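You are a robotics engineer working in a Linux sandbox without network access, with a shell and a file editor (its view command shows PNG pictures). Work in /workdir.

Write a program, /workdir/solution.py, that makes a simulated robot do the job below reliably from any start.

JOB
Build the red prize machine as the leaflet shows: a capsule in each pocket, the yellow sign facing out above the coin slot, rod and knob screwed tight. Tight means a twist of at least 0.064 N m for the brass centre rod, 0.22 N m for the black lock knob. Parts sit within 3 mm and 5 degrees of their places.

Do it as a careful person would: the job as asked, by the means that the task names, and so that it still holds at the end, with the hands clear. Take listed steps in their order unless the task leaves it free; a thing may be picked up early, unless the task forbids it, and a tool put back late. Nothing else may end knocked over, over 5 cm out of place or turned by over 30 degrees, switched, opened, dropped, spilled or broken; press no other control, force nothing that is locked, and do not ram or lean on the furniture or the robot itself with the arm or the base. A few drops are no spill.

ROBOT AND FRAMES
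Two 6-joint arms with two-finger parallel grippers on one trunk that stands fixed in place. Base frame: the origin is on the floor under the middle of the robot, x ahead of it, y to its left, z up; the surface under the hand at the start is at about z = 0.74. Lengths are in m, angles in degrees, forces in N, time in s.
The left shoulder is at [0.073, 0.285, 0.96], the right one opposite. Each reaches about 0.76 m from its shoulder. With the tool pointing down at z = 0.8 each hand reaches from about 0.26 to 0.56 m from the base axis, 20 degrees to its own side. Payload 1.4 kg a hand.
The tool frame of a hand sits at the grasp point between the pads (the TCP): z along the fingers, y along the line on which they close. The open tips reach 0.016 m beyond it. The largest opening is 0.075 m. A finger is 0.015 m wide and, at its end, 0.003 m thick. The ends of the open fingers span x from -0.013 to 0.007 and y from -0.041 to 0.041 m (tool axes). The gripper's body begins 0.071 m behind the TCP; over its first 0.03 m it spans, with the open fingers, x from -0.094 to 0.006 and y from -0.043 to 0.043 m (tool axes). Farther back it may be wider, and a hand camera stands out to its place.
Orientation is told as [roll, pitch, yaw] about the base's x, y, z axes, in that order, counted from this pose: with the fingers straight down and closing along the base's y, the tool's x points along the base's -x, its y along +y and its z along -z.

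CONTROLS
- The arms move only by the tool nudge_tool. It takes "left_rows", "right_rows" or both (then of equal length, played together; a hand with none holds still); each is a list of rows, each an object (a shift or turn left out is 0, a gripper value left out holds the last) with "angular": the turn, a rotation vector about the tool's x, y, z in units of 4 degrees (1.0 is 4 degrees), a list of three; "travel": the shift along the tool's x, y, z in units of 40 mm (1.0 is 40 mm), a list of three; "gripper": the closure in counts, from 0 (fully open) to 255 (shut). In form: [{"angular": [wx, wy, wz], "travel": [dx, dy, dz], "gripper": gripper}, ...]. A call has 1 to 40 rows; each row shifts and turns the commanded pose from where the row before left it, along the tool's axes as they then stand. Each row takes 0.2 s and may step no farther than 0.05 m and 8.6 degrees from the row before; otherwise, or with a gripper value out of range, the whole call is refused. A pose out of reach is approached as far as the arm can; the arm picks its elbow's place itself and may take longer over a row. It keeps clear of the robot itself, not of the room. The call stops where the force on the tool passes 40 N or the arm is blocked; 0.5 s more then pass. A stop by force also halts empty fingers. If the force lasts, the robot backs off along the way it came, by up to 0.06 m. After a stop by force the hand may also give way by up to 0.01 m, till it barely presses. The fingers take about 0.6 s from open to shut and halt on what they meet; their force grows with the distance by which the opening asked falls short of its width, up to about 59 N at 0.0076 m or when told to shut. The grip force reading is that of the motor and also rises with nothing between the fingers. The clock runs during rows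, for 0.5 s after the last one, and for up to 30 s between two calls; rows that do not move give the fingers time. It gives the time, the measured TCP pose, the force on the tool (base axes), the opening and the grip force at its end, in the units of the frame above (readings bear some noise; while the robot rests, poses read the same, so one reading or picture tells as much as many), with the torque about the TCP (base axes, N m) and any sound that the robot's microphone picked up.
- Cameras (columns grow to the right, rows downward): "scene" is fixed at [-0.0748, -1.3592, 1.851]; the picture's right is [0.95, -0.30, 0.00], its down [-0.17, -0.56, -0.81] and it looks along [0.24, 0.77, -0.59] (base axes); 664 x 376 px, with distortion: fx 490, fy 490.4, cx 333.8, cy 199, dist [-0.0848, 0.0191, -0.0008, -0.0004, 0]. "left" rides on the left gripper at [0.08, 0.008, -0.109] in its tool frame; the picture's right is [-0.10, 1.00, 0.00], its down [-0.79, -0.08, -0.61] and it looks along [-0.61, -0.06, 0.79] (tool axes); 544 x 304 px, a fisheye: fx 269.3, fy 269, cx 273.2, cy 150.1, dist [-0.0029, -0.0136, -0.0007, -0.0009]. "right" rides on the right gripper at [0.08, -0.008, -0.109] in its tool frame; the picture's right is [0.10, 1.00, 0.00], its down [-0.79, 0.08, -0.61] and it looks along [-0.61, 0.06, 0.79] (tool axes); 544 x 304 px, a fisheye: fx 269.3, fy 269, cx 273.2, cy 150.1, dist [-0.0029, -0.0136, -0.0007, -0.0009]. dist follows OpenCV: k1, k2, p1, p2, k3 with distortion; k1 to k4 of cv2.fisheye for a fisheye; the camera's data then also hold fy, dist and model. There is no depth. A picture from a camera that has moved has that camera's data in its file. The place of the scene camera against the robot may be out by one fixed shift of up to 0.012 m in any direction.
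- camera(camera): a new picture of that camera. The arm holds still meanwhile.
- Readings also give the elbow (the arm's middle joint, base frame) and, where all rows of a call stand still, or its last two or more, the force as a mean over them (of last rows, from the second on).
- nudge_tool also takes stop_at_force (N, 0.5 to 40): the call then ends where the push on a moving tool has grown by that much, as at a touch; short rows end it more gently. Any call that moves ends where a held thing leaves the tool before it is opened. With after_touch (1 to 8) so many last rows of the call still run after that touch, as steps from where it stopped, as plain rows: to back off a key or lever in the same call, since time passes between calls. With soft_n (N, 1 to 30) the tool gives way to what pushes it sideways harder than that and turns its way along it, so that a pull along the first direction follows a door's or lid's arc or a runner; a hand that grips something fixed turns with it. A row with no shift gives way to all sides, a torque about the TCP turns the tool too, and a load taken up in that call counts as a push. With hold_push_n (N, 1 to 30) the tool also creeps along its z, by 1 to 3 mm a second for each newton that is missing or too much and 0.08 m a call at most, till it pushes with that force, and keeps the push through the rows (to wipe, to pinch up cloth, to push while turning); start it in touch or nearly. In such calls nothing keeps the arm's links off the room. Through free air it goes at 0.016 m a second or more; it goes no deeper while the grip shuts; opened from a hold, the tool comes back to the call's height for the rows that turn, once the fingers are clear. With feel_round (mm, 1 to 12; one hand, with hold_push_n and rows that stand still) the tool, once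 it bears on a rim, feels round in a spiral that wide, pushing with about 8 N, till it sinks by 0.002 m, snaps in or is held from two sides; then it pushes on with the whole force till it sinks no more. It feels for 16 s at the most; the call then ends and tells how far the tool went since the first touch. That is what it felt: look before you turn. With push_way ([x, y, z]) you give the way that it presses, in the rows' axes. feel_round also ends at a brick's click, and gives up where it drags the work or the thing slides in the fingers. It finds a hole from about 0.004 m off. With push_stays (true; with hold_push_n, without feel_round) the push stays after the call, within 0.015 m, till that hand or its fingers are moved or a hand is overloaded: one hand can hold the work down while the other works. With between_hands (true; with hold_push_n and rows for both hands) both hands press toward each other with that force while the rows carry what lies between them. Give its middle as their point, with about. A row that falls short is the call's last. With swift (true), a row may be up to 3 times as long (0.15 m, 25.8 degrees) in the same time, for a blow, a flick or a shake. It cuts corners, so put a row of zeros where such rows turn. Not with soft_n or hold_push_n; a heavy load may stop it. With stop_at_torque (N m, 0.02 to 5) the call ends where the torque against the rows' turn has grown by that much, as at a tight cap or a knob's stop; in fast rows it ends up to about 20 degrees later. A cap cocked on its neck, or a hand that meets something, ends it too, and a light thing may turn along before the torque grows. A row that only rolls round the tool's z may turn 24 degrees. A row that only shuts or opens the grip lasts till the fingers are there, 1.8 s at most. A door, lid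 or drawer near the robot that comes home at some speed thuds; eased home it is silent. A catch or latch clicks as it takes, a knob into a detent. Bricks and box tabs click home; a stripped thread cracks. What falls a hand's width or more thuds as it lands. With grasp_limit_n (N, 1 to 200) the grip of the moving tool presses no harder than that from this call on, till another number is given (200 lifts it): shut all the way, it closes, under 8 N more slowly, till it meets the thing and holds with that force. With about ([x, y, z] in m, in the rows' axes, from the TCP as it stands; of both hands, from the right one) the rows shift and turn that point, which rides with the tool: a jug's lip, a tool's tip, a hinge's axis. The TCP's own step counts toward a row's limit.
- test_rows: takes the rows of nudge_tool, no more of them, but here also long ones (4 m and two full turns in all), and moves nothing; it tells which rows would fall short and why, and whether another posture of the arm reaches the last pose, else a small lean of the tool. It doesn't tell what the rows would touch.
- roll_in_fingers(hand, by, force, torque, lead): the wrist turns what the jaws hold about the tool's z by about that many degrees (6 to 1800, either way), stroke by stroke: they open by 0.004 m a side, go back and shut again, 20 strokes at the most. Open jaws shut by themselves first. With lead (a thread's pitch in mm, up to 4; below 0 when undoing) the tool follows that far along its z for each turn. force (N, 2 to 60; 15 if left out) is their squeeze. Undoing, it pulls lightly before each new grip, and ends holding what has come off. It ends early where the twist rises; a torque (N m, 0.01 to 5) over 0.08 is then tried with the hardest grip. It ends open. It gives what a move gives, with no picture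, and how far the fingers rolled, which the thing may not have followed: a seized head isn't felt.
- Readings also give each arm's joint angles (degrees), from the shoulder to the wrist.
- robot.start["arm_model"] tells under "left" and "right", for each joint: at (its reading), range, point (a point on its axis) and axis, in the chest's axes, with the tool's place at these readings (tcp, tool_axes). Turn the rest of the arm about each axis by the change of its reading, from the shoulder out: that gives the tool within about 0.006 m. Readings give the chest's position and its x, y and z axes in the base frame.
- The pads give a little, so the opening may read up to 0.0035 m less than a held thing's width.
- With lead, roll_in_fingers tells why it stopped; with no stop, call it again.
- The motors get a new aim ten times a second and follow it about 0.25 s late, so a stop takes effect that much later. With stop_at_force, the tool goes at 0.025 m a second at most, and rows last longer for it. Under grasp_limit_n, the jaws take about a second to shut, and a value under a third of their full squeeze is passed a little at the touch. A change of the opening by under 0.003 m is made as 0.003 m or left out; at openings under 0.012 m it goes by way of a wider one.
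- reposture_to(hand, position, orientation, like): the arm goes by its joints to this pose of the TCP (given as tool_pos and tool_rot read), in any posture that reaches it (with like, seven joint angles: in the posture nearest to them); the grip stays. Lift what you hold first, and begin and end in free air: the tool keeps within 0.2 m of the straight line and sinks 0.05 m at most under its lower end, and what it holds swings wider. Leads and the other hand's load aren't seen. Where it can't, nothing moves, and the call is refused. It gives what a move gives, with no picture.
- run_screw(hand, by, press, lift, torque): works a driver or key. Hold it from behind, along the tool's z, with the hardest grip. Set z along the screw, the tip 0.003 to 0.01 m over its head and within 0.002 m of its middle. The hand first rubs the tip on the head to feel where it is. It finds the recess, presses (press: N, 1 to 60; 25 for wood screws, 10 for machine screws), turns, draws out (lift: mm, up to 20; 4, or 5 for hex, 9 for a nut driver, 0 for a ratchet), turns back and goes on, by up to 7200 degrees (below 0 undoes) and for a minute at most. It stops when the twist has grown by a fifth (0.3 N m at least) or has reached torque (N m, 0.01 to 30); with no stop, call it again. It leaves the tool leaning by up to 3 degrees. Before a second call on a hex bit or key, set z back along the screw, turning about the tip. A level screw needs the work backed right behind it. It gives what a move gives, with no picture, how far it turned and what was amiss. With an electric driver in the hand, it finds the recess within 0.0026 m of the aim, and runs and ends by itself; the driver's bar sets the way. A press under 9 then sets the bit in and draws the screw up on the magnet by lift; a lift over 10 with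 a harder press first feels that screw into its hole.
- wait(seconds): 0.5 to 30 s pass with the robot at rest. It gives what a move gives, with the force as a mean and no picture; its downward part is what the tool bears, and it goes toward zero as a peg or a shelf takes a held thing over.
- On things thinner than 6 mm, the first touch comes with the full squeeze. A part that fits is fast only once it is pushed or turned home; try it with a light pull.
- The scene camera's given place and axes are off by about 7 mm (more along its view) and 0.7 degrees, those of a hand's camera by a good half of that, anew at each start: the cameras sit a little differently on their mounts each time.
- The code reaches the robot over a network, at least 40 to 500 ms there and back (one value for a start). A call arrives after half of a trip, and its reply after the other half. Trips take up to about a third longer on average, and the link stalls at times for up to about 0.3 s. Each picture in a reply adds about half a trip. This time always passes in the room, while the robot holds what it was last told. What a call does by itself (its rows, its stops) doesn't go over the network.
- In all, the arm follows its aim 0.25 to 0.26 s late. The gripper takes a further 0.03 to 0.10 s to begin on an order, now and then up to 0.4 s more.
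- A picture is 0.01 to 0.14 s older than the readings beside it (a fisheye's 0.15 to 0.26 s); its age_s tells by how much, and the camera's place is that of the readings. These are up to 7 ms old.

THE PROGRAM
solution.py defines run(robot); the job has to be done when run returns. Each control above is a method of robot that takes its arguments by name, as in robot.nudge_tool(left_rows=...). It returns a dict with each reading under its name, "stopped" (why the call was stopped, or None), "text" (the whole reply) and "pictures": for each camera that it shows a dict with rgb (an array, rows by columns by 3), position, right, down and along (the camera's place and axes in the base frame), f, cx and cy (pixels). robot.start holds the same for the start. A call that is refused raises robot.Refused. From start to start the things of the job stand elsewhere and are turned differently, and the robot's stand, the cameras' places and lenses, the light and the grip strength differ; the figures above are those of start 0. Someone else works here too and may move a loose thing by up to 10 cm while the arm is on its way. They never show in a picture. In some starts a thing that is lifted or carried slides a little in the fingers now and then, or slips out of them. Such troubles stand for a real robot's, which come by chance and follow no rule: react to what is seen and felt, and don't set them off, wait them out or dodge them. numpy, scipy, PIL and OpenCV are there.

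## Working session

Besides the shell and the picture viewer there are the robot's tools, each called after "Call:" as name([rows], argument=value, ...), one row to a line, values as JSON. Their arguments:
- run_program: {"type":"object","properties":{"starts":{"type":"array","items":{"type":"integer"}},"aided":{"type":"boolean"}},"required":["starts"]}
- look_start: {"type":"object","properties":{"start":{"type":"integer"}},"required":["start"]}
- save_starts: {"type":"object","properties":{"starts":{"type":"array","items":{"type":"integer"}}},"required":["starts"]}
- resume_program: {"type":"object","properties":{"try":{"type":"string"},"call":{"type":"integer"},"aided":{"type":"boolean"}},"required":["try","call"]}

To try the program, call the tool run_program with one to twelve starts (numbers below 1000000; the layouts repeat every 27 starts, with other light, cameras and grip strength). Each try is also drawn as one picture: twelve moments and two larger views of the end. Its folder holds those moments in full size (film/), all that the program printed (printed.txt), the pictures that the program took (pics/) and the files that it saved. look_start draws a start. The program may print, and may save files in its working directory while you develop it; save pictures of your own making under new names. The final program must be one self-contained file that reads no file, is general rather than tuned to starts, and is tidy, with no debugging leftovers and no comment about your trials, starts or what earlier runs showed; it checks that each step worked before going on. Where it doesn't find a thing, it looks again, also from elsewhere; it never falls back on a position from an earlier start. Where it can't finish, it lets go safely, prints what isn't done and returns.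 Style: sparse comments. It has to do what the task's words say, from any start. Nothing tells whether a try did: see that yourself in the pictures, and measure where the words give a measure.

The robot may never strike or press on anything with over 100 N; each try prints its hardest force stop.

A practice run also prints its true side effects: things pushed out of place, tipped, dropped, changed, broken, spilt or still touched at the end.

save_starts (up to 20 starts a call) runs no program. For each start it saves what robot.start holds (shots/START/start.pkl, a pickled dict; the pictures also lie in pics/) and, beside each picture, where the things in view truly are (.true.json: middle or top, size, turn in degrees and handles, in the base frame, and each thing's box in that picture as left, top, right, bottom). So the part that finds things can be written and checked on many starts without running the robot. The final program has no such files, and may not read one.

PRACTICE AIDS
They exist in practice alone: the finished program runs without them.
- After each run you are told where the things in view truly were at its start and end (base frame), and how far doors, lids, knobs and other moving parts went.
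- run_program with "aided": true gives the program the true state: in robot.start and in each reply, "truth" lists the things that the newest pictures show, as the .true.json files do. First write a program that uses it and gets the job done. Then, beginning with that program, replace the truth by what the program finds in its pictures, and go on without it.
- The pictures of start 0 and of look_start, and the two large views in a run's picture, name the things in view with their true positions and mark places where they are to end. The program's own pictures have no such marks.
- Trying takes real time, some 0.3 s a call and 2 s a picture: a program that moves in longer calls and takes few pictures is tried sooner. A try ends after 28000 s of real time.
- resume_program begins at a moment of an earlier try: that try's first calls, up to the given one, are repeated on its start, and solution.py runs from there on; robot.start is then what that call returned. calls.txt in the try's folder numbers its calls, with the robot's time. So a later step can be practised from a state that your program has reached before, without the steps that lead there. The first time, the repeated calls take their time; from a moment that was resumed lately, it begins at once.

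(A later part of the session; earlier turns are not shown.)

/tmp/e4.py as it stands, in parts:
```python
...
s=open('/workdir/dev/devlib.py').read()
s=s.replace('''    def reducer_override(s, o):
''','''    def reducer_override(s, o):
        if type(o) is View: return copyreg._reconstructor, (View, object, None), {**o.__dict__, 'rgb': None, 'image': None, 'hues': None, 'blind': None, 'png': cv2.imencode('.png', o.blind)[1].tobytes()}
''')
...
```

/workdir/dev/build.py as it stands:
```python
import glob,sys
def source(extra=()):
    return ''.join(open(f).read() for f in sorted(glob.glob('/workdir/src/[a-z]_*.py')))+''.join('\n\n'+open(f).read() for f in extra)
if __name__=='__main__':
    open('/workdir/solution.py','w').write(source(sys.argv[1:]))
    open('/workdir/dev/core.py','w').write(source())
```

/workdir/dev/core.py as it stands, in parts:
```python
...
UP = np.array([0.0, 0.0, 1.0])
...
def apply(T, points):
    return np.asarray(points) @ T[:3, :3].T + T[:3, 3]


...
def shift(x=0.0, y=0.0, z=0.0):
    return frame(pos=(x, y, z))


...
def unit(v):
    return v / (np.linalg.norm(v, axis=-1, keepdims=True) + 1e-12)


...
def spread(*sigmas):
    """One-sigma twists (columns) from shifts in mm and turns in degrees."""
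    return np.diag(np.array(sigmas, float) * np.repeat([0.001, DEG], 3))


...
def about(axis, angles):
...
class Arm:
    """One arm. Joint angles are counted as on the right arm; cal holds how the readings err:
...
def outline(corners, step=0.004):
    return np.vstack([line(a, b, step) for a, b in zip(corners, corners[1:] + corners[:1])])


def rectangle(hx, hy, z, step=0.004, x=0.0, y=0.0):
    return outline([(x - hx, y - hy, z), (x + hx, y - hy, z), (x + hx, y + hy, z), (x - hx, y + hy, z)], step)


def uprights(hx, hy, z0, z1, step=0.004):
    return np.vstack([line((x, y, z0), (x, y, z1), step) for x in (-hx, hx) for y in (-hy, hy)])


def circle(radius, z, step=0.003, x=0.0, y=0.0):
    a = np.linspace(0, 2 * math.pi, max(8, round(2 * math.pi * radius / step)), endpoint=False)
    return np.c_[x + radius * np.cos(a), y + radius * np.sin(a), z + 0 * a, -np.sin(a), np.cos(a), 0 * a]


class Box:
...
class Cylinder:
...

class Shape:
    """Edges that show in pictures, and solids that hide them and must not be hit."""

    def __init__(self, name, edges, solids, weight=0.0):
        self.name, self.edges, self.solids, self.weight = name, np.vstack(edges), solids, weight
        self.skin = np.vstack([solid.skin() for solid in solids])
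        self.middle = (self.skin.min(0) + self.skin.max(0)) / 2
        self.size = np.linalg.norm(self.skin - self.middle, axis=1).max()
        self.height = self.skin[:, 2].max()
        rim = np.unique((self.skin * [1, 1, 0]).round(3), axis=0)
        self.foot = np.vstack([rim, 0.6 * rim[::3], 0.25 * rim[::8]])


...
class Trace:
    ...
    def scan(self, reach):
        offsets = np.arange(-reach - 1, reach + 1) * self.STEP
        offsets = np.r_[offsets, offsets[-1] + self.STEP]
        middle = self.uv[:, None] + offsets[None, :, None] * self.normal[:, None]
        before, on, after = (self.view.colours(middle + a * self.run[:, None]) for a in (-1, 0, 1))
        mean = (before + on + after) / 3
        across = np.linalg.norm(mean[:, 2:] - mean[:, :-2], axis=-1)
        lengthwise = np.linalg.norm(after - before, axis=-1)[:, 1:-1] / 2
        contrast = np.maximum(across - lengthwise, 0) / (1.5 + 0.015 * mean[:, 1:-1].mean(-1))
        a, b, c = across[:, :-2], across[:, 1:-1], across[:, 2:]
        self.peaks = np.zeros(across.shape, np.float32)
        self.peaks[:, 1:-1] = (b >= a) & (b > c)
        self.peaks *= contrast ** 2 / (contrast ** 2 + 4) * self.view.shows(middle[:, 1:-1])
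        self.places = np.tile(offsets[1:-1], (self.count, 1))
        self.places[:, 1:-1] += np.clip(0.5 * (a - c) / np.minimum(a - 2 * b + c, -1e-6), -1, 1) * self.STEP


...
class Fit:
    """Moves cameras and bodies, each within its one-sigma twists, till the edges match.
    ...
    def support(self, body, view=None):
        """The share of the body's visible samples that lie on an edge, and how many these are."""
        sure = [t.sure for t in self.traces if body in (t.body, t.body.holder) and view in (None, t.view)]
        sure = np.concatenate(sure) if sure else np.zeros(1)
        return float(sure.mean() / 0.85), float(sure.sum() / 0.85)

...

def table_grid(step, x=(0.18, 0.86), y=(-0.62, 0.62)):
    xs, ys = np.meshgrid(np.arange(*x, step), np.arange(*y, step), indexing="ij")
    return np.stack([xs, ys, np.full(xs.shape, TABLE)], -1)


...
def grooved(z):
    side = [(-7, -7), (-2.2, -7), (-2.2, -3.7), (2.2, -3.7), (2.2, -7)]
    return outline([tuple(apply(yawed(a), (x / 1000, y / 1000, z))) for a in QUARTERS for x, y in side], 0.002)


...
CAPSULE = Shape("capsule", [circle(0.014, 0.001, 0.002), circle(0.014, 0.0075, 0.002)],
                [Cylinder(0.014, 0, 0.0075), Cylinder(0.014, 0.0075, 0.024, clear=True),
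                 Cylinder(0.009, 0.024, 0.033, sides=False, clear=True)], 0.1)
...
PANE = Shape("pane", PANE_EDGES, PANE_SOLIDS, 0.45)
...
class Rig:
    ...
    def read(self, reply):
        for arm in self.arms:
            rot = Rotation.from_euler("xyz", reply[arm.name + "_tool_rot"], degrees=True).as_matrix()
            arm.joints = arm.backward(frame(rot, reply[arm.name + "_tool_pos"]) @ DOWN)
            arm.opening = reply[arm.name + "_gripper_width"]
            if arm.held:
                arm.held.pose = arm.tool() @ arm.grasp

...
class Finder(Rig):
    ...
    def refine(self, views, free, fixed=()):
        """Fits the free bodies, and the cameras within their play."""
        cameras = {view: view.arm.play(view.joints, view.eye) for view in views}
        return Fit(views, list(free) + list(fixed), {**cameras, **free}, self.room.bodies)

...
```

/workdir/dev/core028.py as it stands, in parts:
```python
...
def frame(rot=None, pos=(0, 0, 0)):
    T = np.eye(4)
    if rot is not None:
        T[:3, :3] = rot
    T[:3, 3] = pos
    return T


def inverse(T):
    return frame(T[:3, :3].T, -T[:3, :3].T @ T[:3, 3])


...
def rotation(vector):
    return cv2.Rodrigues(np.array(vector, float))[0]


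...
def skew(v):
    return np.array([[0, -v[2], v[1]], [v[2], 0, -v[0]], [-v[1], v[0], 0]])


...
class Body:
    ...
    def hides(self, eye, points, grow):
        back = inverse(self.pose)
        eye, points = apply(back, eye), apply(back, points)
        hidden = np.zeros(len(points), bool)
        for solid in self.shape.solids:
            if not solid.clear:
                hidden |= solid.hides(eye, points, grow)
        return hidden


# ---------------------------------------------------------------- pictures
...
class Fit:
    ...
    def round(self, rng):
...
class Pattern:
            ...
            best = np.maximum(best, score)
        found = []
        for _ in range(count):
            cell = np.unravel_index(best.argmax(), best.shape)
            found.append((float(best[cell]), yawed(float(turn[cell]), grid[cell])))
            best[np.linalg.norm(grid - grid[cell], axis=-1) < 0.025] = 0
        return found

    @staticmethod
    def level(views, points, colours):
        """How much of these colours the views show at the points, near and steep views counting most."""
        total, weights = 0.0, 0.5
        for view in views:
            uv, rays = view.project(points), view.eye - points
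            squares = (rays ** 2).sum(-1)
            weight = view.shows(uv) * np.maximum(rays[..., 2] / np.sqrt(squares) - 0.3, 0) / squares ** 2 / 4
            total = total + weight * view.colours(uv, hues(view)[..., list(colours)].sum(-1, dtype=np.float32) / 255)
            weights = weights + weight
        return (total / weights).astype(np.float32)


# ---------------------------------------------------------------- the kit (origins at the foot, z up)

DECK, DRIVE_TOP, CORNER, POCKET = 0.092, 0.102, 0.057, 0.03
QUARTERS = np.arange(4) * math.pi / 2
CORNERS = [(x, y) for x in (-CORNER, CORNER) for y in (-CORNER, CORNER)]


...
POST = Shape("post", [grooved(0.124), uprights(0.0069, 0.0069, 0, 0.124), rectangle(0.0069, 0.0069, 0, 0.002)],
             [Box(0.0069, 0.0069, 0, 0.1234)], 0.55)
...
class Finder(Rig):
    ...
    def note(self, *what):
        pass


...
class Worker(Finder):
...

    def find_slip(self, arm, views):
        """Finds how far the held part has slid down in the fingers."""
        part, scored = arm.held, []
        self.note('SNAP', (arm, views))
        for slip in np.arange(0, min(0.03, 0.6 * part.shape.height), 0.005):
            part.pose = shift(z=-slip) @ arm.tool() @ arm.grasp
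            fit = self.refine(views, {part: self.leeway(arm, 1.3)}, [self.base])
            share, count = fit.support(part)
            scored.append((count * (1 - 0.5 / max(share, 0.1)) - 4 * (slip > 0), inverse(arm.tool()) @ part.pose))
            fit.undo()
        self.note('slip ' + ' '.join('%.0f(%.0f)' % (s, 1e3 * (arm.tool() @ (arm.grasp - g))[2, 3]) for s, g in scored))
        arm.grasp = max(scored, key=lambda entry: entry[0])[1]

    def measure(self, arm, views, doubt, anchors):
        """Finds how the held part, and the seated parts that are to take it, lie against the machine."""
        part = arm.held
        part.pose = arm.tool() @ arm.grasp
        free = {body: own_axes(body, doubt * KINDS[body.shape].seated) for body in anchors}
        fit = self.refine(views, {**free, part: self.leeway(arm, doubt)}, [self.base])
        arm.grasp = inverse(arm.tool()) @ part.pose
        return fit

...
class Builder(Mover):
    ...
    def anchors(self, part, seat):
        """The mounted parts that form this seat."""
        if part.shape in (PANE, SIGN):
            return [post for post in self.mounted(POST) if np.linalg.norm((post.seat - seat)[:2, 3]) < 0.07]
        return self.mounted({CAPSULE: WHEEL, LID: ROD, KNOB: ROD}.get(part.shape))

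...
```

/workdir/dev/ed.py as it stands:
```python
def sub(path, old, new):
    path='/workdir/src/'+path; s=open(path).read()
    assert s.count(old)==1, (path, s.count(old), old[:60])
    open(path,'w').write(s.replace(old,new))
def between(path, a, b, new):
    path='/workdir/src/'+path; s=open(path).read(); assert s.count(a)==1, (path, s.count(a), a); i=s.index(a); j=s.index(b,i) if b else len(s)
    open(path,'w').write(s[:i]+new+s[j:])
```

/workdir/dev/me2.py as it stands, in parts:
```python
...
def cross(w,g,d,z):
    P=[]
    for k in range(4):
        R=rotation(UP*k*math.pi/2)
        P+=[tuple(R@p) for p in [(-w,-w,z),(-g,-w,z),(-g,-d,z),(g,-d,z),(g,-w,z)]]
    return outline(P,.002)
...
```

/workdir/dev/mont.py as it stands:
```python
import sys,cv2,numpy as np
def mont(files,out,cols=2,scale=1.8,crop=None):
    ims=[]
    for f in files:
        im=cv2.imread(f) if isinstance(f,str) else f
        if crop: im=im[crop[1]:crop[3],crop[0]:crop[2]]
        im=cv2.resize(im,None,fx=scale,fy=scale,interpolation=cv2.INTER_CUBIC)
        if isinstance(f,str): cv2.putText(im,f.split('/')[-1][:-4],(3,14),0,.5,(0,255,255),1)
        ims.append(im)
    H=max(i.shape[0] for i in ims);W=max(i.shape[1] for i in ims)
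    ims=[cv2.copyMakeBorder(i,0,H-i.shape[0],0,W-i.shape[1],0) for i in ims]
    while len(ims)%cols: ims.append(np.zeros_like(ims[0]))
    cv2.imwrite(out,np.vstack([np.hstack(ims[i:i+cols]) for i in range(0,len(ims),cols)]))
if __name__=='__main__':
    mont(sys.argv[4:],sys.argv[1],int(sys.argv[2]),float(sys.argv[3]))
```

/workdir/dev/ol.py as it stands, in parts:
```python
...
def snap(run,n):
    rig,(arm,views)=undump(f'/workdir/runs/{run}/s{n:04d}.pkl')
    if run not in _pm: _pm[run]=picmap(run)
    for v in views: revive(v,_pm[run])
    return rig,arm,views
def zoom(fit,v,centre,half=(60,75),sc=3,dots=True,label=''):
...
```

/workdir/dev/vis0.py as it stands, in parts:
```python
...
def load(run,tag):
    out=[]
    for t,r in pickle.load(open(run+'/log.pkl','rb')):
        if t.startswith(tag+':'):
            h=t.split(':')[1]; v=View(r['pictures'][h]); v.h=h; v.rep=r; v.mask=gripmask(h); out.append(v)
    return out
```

View /tmp/m.png

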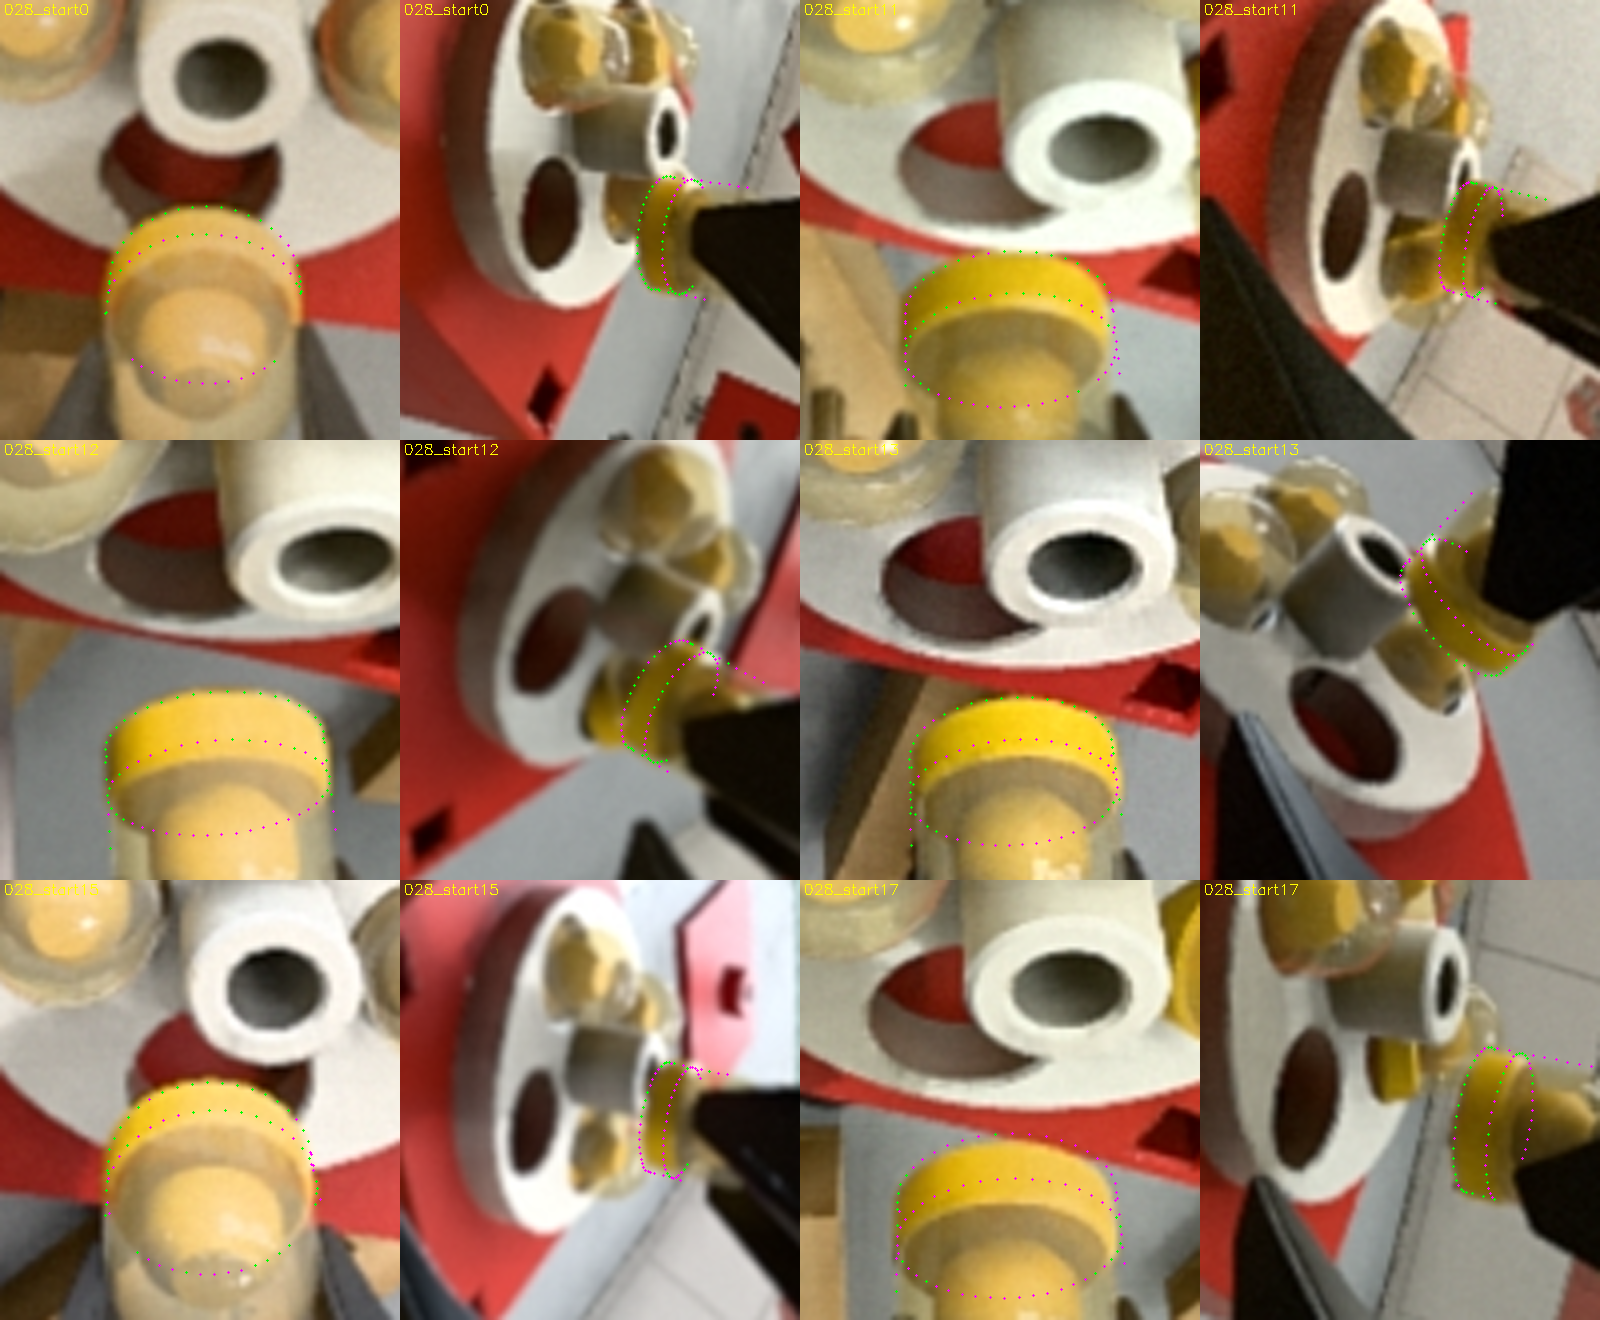

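```bash
cd /workdir && cp -r src dev/src_028 && cat > /tmp/e.py <<'EOF'
exec(open('/workdir/dev/ed.py').read())
sub('c_vis','''class Shape:
    """Edges that show in pictures, and solids that hide them and must not be hit."""

    def __init__(self, name, edges, solids, weight=0.0):
        self.name, self.edges, self.solids, self.weight = name, np.vstack(edges), solids, weight
''','''class Ball:
    def __init__(self, radius, z, clear=False):
        self.radius, self.centre, self.clear = radius, UP * z, clear

    def distance(self, points):
        return np.linalg.norm(points - self.centre, axis=-1) - self.radius

    def hides(self, eye, points, grow):
        d = points - eye
        return self.distance(eye + d * (d @ (self.centre - eye) / (d * d).sum(1)).clip(0, 1)[:, None]) < grow

    def contour(self, eye):
        ray = eye - self.centre
        near = self.radius * min(1.0, self.radius / np.linalg.norm(ray))
        rot = about(2, math.atan2(ray[1], ray[0])) @ about(1, math.acos(unit(ray)[2]))
        ring = circle(math.sqrt(self.radius ** 2 - near ** 2), near, 0.002)
        return np.hstack([ring[:, :3] @ rot.T + self.centre, ring[:, 3:] @ rot.T])

    def skin(self):
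        return np.vstack([circle(self.radius * math.cos(a), self.radius * math.sin(a), 0.014)[:, :3] + self.centre
                          for a in (0.6, math.pi / 2)])


class Shape:
    """Edges that show in pictures, and solids that hide them and must not be hit.
    With a tint, the edges of its opaque solids count only next to that colour."""

    def __init__(self, name, edges, solids, weight=0.0, tint=None):
        self.name, self.edges, self.solids, self.weight, self.tint = name, np.vstack(edges), solids, weight, tint
''')
sub('c_vis','''        self.places = np.tile(offsets[1:-1], (self.count, 1))
''','''        shape = self.body.shape
        if shape.tint:
            opaque = np.min([s.distance(self.local) for s in shape.solids if not s.clear], axis=0) < 0.0006
            self.peaks[opaque] *= cv2.dilate(shape.tint(mean), np.ones((1, 7), np.uint8))[opaque, 1:-1]
        self.places = np.tile(offsets[1:-1], (self.count, 1))
''')
sub('c_wfind','''def table_grid(''','''def blueness(rgb):
    r, _, b = np.moveaxis(rgb, -1, 0)
    return np.clip(((b - r) / (b + 25) - 0.2) / 0.15, 0, 1)


def yellowness(rgb):
    _, g, b = np.moveaxis(rgb, -1, 0)
    return np.clip(((g - b) / (g + 25) - 0.2) / 0.15, 0, 1)


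def table_grid(''')
EOF
cat dev/ed.py; python3 /tmp/e.py; cat > /tmp/a.py <<'EOF'
exec(open('/workdir/dev/ol.py').read())
S=pickle.load(open('dev/set028.pkl','rb'))
def data(name,m):
    out=[]
    for x in [x for x in S if x['name']==name and x['first']][::m]:
        rig,arm,views=snap(x['run'],x['n']); part=arm.held
        part.pose=shift(*(apply(rig.base.pose,x['true'])-UP*0.0165*(name=='capsule')-(part.pos if name=='capsule' else part.middle)))@part.pose
        rig.refine(views,{},[rig.base]); out.append((rig,part,views,part.pose))
    return out
def score(D,shape):
    r=[]
    for rig,part,views,pose in D:
        part.shape=shape; part.pose=pose
        fit=Fit(views,[part],{part:spread(.7,.7,.7,1,1,.5)},rig.room.bodies)
        r.append([fit.support(part,v)[0] for v in views]+[np.concatenate([t.sure*np.exp(-t.gap**2/.3) for t in fit.traces]).mean(),*(part.pos-pose[:3,3])*1e3])
    return np.mean(r,0)
def cap(r=14,z0=1,z1=10,rb=8.5,zb=16,rd=13.5,zd=19.5):
    r,z0,z1,rb,zb,rd,zd=np.array([r,z0,z1,rb,zb,rd,zd])/1e3
    return Shape('capsule',[circle(r,z0,.002),circle(r,z1,.002)],[Cylinder(r,0,z1),Ball(rb,zb),Cylinder(rd,z1,zd,clear=True),Ball(rd,zd,True)],.1,yellowness)
np.set_printoptions(precision=3)
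D=data('capsule',3); print(len(D),score(D,CAPSULE))
p=dict(z1=10,z0=1,r=14,rb=8.5,zb=16,rd=13.5,zd=19.5)
for k in list(p)+['rb','zb']:
    vals=p[k]+np.array([-2,-1,0,1,2])*(.4 if k[0]=='r' else .8)
    R=[score(D,cap(**{**p,k:v})) for v in vals]; i=np.argmax([r[2] for r in R]); p[k]=vals[i]
    print(k,vals,np.array(R)[:,2],R[i])
def pane(h=5,top=94,hx=53):
    return Shape('pane',[rectangle(hx/1e3,.0015,z/1e3) for z in (0,h,top,100)]+[uprights(hx/1e3,.0015,0,.1,.008)],[Box(hx/1e3,.0015,top/1e3,.1),Box(hx/1e3,.0015,0,h/1e3),Box(hx/1e3,.0015,0,.094,clear=True)],.45,blueness)
D=data('pane',2); print(len(D),score(D,PANE))
p=dict(h=5,top=94,hx=53)
for k in p:
    vals=p[k]+np.array([-2,-1,0,1,2])*.5
    R=[score(D,pane(**{**p,k:v})) for v in vals]; i=np.argmax([r[2] for r in R]); p[k]=vals[i]
    print(k,vals,np.array(R)[:,2],R[i])
EOF
time python3 /tmp/a.py
```

```text
def sub(path, old, new):
    path='/workdir/src/'+path; s=open(path).read()
    assert s.count(old)==1, (path, s.count(old), old[:60])
    open(path,'w').write(s.replace(old,new))
def between(path, a, b, new):
    path='/workdir/src/'+path; s=open(path).read(); assert s.count(a)==1, (path, s.count(a), a); i=s.index(a); j=s.index(b,i) if b else len(s)
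    open(path,'w').write(s[:i]+new+s[j:])
15 [ 0.622  0.57   0.324 -0.119  0.209  0.797]Traceback (most recent call last):
  File "/tmp/e.py", line 2, in <module>
    sub('c_vis','''class Shape:
    ~~~^^^^^^^^^^^^^^^^^^^^^^^^
        """Edges that show in pictures, and solids that hide them and must not be hit."""
        ^^^^^^^^^^^^^^^^^^^^^^^^^^^^^^^^^^^^^^^^^^^^^^^^^^^^^^^^^^^^^^^^^^^^^^^^^^^^^^^^^
    ...<31 lines>...
            self.name, self.edges, self.solids, self.weight, self.tint = name, np.vstack(edges), solids, weight, tint
            ^^^^^^^^^^^^^^^^^^^^^^^^^^^^^^^^^^^^^^^^^^^^^^^^^^^^^^^^^^^^^^^^^^^^^^^^^^^^^^^^^^^^^^^^^^^^^^^^^^^^^^^^^
    ''')
    ^^^^
  File "<string>", line 2, in sub
FileNotFoundError: [Errno 2] No such file or directory: '/workdir/src/c_vis'
Traceback (most recent call last):
  File "/tmp/a.py", line 25, in <module>
    R=[score(D,cap(**{**p,k:v})) for v in vals]; i=np.argmax([r[2] for r in R]); p[k]=vals[i]
               ~~~^^^^^^^^^^^^^
  File "/tmp/a.py", line 19, in cap
    return Shape('capsule',[circle(r,z0,.002),circle(r,z1,.002)],[Cylinder(r,0,z1),Ball(rb,zb),Cylinder(rd,z1,zd,clear=True),Ball(rd,zd,True)],.1,yellowness)
                                                                                   ^^^^
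NameError: name 'Ball' is not defined. Did you mean: 'all'?

real	0m2.272s
user	0m2.022s
sys	0m0.227s
```

```bash
cd /workdir && sed -i "s#path='/workdir/src/'+path;#path='/workdir/src/'+path.replace('.py','')+'.py';#" dev/ed.py && python3 /tmp/e.py && time python3 /tmp/a.py
```

```text
15 [ 0.622  0.57   0.324 -0.119  0.209  0.797]
z1 [ 8.4  9.2 10.  10.8 11.6] [0.281 0.291 0.306 0.287 0.279] [ 0.563  0.59   0.306 -0.083  0.141  0.808]
z0 [-0.6  0.2  1.   1.8  2.6] [0.245 0.29  0.306 0.277 0.282] [ 0.563  0.59   0.306 -0.083  0.141  0.808]
r [13.2 13.6 14.  14.4 14.8] [0.296 0.294 0.306 0.267 0.243] [ 0.563  0.59   0.306 -0.083  0.141  0.808]
rb [7.7 8.1 8.5 8.9 9.3] [0.284 0.29  0.306 0.331 0.339] [ 0.631  0.606  0.339 -0.046  0.098  0.7  ]
zb [14.4 15.2 16.  16.8 17.6] [0.323 0.341 0.339 0.31  0.296] [ 0.635  0.604  0.341 -0.056  0.064  0.834]
rd [12.7 13.1 13.5 13.9 14.3] [0.318 0.325 0.341 0.341 0.321] [0.636 0.597 0.341 0.01  0.041 0.727]
zd [17.9 18.7 19.5 20.3 21.1] [0.331 0.334 0.341 0.318 0.306] [0.636 0.597 0.341 0.01  0.041 0.727]
rb [ 8.5  8.9  9.3  9.7 10.1] [0.309 0.327 0.341 0.327 0.305] [0.636 0.597 0.341 0.01  0.041 0.727]
zb [13.6 14.4 15.2 16.  16.8] [0.31  0.325 0.341 0.348 0.321] [0.648 0.589 0.348 0.034 0.034 0.555]
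15 [0.711 0.824 0.453 0.135 0.01  0.46 ]
h [4.  4.5 5.  5.5 6. ] [0.269 0.286 0.297 0.305 0.307] [ 0.216  0.771  0.307  0.584 -0.527  0.739]
top [93.  93.5 94.  94.5 95. ] [0.325 0.324 0.307 0.287 0.285] [ 0.234  0.785  0.325  0.034 -0.004  1.232]
hx [52.  52.5 53.  53.5 54. ] [0.303 0.321 0.325 0.319 0.308] [ 0.234  0.785  0.325  0.034 -0.004  1.232]
real	0m16.348s
user	0m16.118s
sys	0m0.216s
```

```bash
cd /workdir && cat > /tmp/e.py <<'EOF'
exec(open('/workdir/dev/ed.py').read())
between('d_parts','CAPSULE = Shape(','ROD = Shape','''CAPSULE = Shape("capsule", [circle(0.0139, 0.001, 0.002), circle(0.0139, 0.01, 0.002)],
                [Cylinder(0.0139, 0, 0.01), Ball(0.0093, 0.016), Cylinder(0.0137, 0.01, 0.0195, clear=True),
                 Ball(0.0137, 0.0195, clear=True)], 0.1, yellowness)
''')
between('d_parts','POST = Shape(','LID = Shape','''POST = Shape("post", [grooved(0.124), grooved(0), uprights(0.0069, 0.0069, 0, 0.124), uprights(0.0022, 0.0069, 0, 0.124, 0.008),
                      uprights(0.0069, 0.0022, 0, 0.124, 0.008)], [Box(0.0069, 0.0069, 0, 0.1234)], 0.55)
PANE_EDGES = [rectangle(0.053, 0.0015, z) for z in (0, 0.006, 0.094, 0.1)] + [uprights(0.053, 0.0015, 0, 0.1, 0.008)]
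PANE_SOLIDS = [Box(0.053, 0.0015, 0, 0.006), Box(0.053, 0.0015, 0.094, 0.1), Box(0.053, 0.0015, 0, 0.094, clear=True)]
PANE = Shape("pane", PANE_EDGES, PANE_SOLIDS, 0.45, blueness)
SIGN = Shape("sign pane", PANE_EDGES + [outline([(x, -0.0017, z) for x, z in
                                    ((-0.0425, 0.046), (0.0425, 0.046), (0.0425, 0.087), (-0.0425, 0.087))])],
             PANE_SOLIDS + [Box(0.042, 0.0002, 0.0465, 0.0865, y=-0.0015)], 0.45,
             lambda rgb: np.maximum(blueness(rgb), yellowness(rgb)))
''')
EOF
python3 /tmp/e.py; cat > /tmp/a.py <<'EOF'
exec(open('/workdir/dev/ol.py').read())
S=pickle.load(open('dev/set028.pkl','rb')); ims=[]; seen=set()
for x in S:
    if 'pane' not in x['name'] or not x['first'] or x['run'] in seen: continue
    if len(seen)>=6 and x['name']=='pane': continue
    rig,arm,views=snap(x['run'],x['n']); part=arm.held
    seen.add(x['run'])
    part.pose=shift(*(apply(rig.base.pose,x['true'])-part.middle))@part.pose
    fit=rig.refine(views,{},[rig.base]); fit=Fit(views,[part],{},rig.room.bodies)
    for v in views[:1]: ims.append(zoom(fit,v,part.middle,(40,130),2.4,label=x['run']))
mont(ims,'/tmp/m.png',9,1.0)
EOF
python3 /tmp/a.py
```

```text
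(no output)
```

View /tmp/m.png

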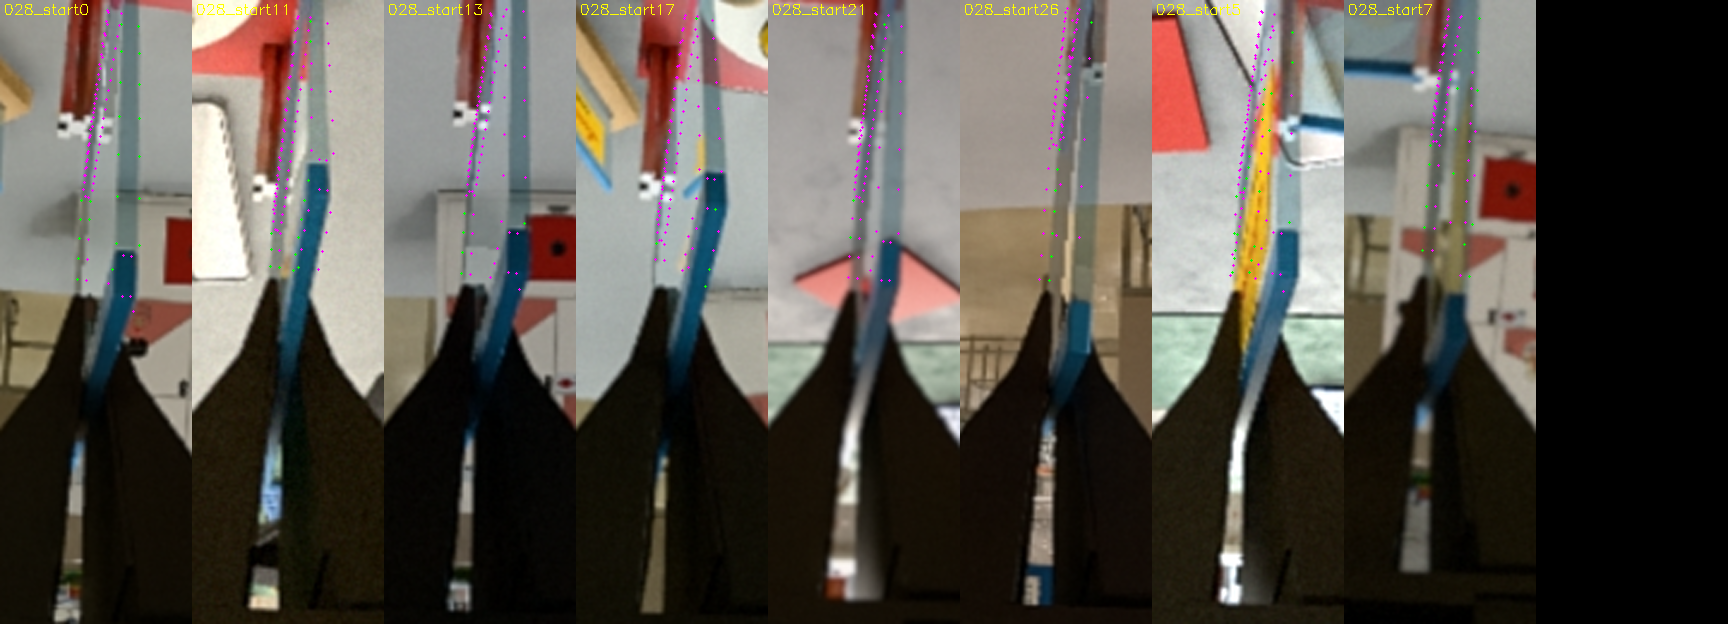

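```bash
cd /workdir && cat > /tmp/e.py <<'EOF'
exec(open('/workdir/dev/ed.py').read())
sub('c_vis','''                hidden |= solid.hides(eye, points, grow)
''','''                hidden |= solid.hides(eye, points, grow)
            elif isinstance(solid, Box) and abs(unit(eye - solid.centre)[1]) < 0.15:
                hidden |= solid.hides(eye, points, 0.0007)  # seen edge on, a pane is a mirror
''')
sub('d_parts','Box(0.053, 0.0015, 0, 0.094, clear=True)','Box(0.052, 0.0015, 0, 0.093, clear=True)')
between('h_work','''    @staticmethod
    def leeway(''','    def find_slip','''    @staticmethod
    def square_up(arm):
        """The pads centre the held part, and lay a flat one along themselves."""
        across = unit(arm.grasp[1, :3] * [1, 1, 0])
        across = across.round() if arm.held.shape in FLAT else across
        arm.grasp = frame(rotation(np.cross(arm.grasp[:3, :3] @ across, [0, 1, 0]))) @ arm.grasp
        arm.grasp[1, 3] = 0
        arm.held.pose = arm.tool() @ arm.grasp

    @staticmethod
    def leeway(arm, doubt):
        """One-sigma twists by which the held part may lie off: in the fingers, and with the hand."""
        part, tool = arm.held, arm.tool()
        axes = np.array([np.cross(tool[:3, 1], part.pose[:3, 2]), tool[:3, 1], part.pose[:3, 2]]).T
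        sigmas = spread(1.5 * doubt, PY, 1.5 * doubt, PR, 2 * doubt, PR if part.shape in FLAT else 1.2 * doubt)
        shifts, turns = (axes @ half for half in np.split(sigmas, 2))
        return np.vstack([shifts - skew(part.middle - tool[:3, 3]) @ turns, turns])

''')
sub('h_work','''        part.pose = arm.tool() @ arm.grasp
        free = {body''','''        self.square_up(arm)
        free = {body''')
sub('h_work','''        self.note('SNAP', (arm, views))
''','''        self.note('SNAP', (arm, views))
        self.square_up(arm)
''')
sub('h_work','''PECKS =''','''FLAT = (POST, PANE, SIGN)
PY, PR = 0.5, 0.35
PECKS =''')
EOF
python3 /tmp/e.py; cat > dev/replay.py <<'EOF'
exec(open('/workdir/dev/ol.py').read())
import collections
def replay(tag,names,sets=('028',),slip=False,show=9,sel=lambda x:True):
    D=collections.defaultdict(list)
    for x in sum([pickle.load(open(f'/workdir/dev/set{s}.pkl','rb')) for s in sets],[]):
        name=x['name'].replace('sign ','')
        if name not in names or not sel(x): continue
        rig,arm,views=snap(x['run'],x['n']); part=arm.held
        arm.grasp=arm.source.grasp.copy(); part.pose=arm.tool()@arm.grasp
        mid=lambda:apply(inverse(rig.base.pose)@part.pose,UP*part.shape.height/2)
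        if np.linalg.norm(x['true']-mid())>0.005 and not slip: continue
        if slip: rig.find_slip(arm,views)
        fit=rig.measure(arm,views,1.0,rig.anchors(part,x['seat']))
        y=arm.tool()[:3,1]; A=np.array([np.cross(y,UP),y,UP])@rig.base.pose[:3,:3]
        e=A@(x['true']-mid())*1e3; sh=[fit.support(part,v)[0] for v in views]
        D[name].append([*e,*sh])
        if np.abs(e).max()>show: print('   ',x['run'],x['n'],name,e,np.array(sh))
    for k,v in D.items():
        v=np.array(v); print(tag,'%-8s'%k,len(v),'mean',v[:,:3].mean(0),'rms',np.sqrt((v[:,:3]**2).mean(0)),'max',abs(v[:,:3]).max(0),'share',v[:,3:].mean(0),'min of max %.2f'%v[:,3:].max(1).min())
ALL='wheel capsule rod post pane lid'.split()
EOF
cat > /tmp/a.py <<'EOF'
import sys
if len(sys.argv)>1: CORE=sys.argv[1]
exec(open('/workdir/dev/replay.py').read())
replay('',ALL)
EOF
(python3 /tmp/a.py dev/core028.py > /tmp/old.txt &) ; python3 /tmp/a.py; sleep 2; cat /tmp/old.txt
```

```text
 wheel    13 mean [0.26 0.01 0.03] rms [0.48 0.64 0.49] max [0.82 1.28 0.83] share [0.78 0.83] min of max 0.76
 capsule  75 mean [-0.2  -0.04 -0.57] rms [0.73 0.5  0.74] max [1.91 1.84 1.61] share [0.6  0.59] min of max 0.50
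 rod      21 mean [ 0.06 -0.3  -0.12] rms [0.46 0.52 1.01] max [1.36 0.98 2.34] share [0.82 0.83] min of max 0.77
 post     61 mean [-0.02 -0.17 -0.54] rms [0.69 0.81 0.92] max [1.65 3.32 2.38] share [0.89 0.8 ] min of max 0.75
 pane     70 mean [ 0.08  0.34 -0.82] rms [0.91 0.86 1.07] max [2.71 2.72 2.64] share [0.74 0.76] min of max 0.65
 lid      12 mean [ 0.27 -0.02 -0.98] rms [0.45 0.6  1.12] max [0.77 1.06 2.02] share [0.94 0.91] min of max 0.92
 wheel    13 mean [ 0.25 -0.    0.05] rms [0.49 0.65 0.48] max [0.82 1.27 0.83] share [0.78 0.83] min of max 0.76
 capsule  75 mean [-0.55 -0.02 -0.63] rms [1.53 0.55 0.88] max [5.6  1.33 1.9 ] share [0.55 0.55] min of max 0.32
 rod      21 mean [-0.01 -0.36 -0.32] rms [0.42 0.6  1.1 ] max [0.6  1.15 2.44] share [0.82 0.84] min of max 0.76
 post     61 mean [-0.12 -0.15 -0.52] rms [1.07 0.8  0.91] max [4.87 3.27 2.38] share [0.87 0.78] min of max 0.73
 pane     70 mean [-0.05 -0.16 -0.49] rms [0.87 0.92 1.13] max [3.01 2.85 6.22] share [0.66 0.8 ] min of max 0.60
 lid      12 mean [ 0.32 -0.11 -0.97] rms [0.47 0.61 1.11] max [0.78 1.16 1.98] share [0.94 0.91] min of max 0.92
```

```bash
cd /workdir && head -c 600 shots/0/pics/000_scene.true.json; echo; cat > /tmp/a.py <<'EOF'
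exec(open('/workdir/dev/replay.py').read())
_p=Arm.play
for f in (2,):
    Arm.play=lambda s,q,c:f*_p(s,q,c)
    replay('play x%g'%f,ALL,show=2.3)
EOF
cat > /tmp/b.py <<'EOF'
exec(open('/workdir/dev/replay.py').read())
replay('base',['pane','post'],show=2.3)
PY,PR=0.8,0.5
replay('loose',ALL)
EOF
(python3 /tmp/b.py > /tmp/old.txt &) ; python3 /tmp/a.py; sleep 12; cat /tmp/old.txt
```

```text
{"time_s": 0.0, "things": [{"name": "prize machine base", "centre": [0.36, -0.057, 0.791], "size": [0.14, 0.162, 0.102], "yaw": -20.0, "tilt": 0, "foot_top_z": [0.74, 0.842], "box": [316, 195, 357, 239]}, {"name": "pocket wheel", "centre": [0.53, 0.053, 0.758], "size": [0.098, 0.098, 0.036], "yaw": -73.0, "tilt": 0, "foot_top_z": [0.74, 0.776], "box": [359, 194, 383, 211]}, {"name": "yellow capsule", "centre": [0.265, 0.257, 0.76], "size": [0.028, 0.028, 0.033], "yaw": -61.0, "tilt": 0, "foot_top_z": [0.744, 0.777], "box": [287, 178, 294, 188]}, {"name": "yellow capsule", "centre": [0.288, 0.2
    028_start11 810 pane [-1.53  2.59  0.56] [0.83 0.74]
    028_start11 824 pane [-0.92 -0.53 -2.82] [0.63 0.78]
    028_start11 842 pane [-0.5  -0.09 -2.35] [0.71 0.8 ]
    028_start11 874 pane [ 0.14 -1.02 -2.52] [0.73 0.75]
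    028_start15 408 rod [-0.23  0.03  2.35] [0.85 0.82]
    028_start21 442 post [-1.03 -3.33  0.77] [0.93 0.73]
    028_start8 270 capsule [-3.03  0.08  0.84] [0.39 0.3 ]
    028_start8 291 capsule [-2.69 -0.28  0.89] [0.45 0.28]
    028_start8 698 post [-4.79  0.8   0.35] [0.86 0.73]
play x2 wheel    13 mean [0.29 0.04 0.06] rms [0.5  0.64 0.5 ] max [0.86 1.24 0.92] share [0.78 0.83] min of max 0.77
play x2 capsule  75 mean [-0.3  -0.02 -0.53] rms [0.87 0.47 0.75] max [3.03 1.02 1.54] share [0.6  0.59] min of max 0.39
play x2 rod      21 mean [ 0.01 -0.23 -0.16] rms [0.43 0.5  1.05] max [1.12 0.94 2.35] share [0.84 0.84] min of max 0.76
play x2 post     61 mean [-0.09 -0.16 -0.56] rms [0.93 0.82 0.91] max [4.79 3.33 2.21] share [0.89 0.8 ] min of max 0.76
play x2 pane     70 mean [ 0.02  0.29 -0.9 ] rms [0.82 0.86 1.15] max [1.88 2.59 2.82] share [0.73 0.76] min of max 0.66
play x2 lid      12 mean [ 0.13  0.07 -0.74] rms [0.4  0.63 1.05] max [0.69 1.03 2.13] share [0.94 0.92] min of max 0.92
    028_start11 810 pane [-1.66  2.72  0.89] [0.84 0.73]
    028_start11 824 pane [-0.76 -0.41 -2.64] [0.59 0.77]
    028_start11 874 pane [ 0.12 -0.91 -2.42] [0.73 0.75]
    028_start17 615 post [ 0.05  0.38 -2.38] [0.84 0.71]
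    028_start21 442 post [-1.03 -3.32  0.77] [0.92 0.72]
    028_start5 764 pane [-2.71 -0.18 -0.65] [0.72 0.66]
    028_start7 770 pane [-1.73 -0.27 -2.42] [0.84 0.67]
base post     61 mean [-0.02 -0.17 -0.54] rms [0.69 0.81 0.92] max [1.65 3.32 2.38] share [0.89 0.8 ] min of max 0.75
base pane     70 mean [ 0.08  0.34 -0.82] rms [0.91 0.86 1.07] max [2.71 2.72 2.64] share [0.74 0.76] min of max 0.65
loose wheel    13 mean [ 0.27 -0.05  0.09] rms [0.5  0.65 0.5 ] max [0.81 1.35 0.85] share [0.78 0.83] min of max 0.76
loose capsule  75 mean [-0.16 -0.06 -0.58] rms [0.72 0.46 0.73] max [2.32 1.1  1.58] share [0.6 0.6] min of max 0.53
loose rod      21 mean [ 0.05 -0.29 -0.16] rms [0.43 0.53 1.03] max [1.06 1.05 2.27] share [0.82 0.84] min of max 0.75
loose post     61 mean [-0.1  -0.18 -0.45] rms [0.94 0.8  0.93] max [4.92 3.33 2.4 ] share [0.89 0.8 ] min of max 0.76
loose pane     70 mean [ 0.11  0.52 -0.73] rms [0.92 0.93 1.01] max [2.64 2.84 2.56] share [0.74 0.76] min of max 0.65
loose lid      12 mean [ 0.33 -0.16 -0.98] rms [0.48 0.64 1.1 ] max [0.79 1.24 1.97] share [0.94 0.91] min of max 0.92
```

```bash
cd /workdir && cat > /tmp/a.py <<'EOF'
exec(open('/workdir/dev/ol.py').read())
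S=pickle.load(open('dev/set028.pkl','rb')); ims=[]
for name,cnt in (('capsule',4),('pane',4)):
  seen=set()
  for x in S[::-1]:
    if x['name']!=name or x['first'] or x['run'] in seen or len(seen)>=cnt: continue
    rig,arm,views=snap(x['run'],x['n']); part=arm.held
    seen.add(x['run']); arm.grasp=arm.source.grasp.copy()
    fit=rig.measure(arm,views,1.0,rig.anchors(part,x['seat']))
    if name=='capsule':
        for v in views: ims.append(zoom(fit,v,part.middle-UP*0.005,(45,45),4.4,label=x['run']+' %.2f'%fit.support(part,v)[0]))
    else: ims.append(zoom(fit,views[0],part.middle,(45,55),4.4,label=x['run']))
mont(ims,'/tmp/m.png',4,1.0)
EOF
python3 /tmp/a.py
```

```text
(no output)
```

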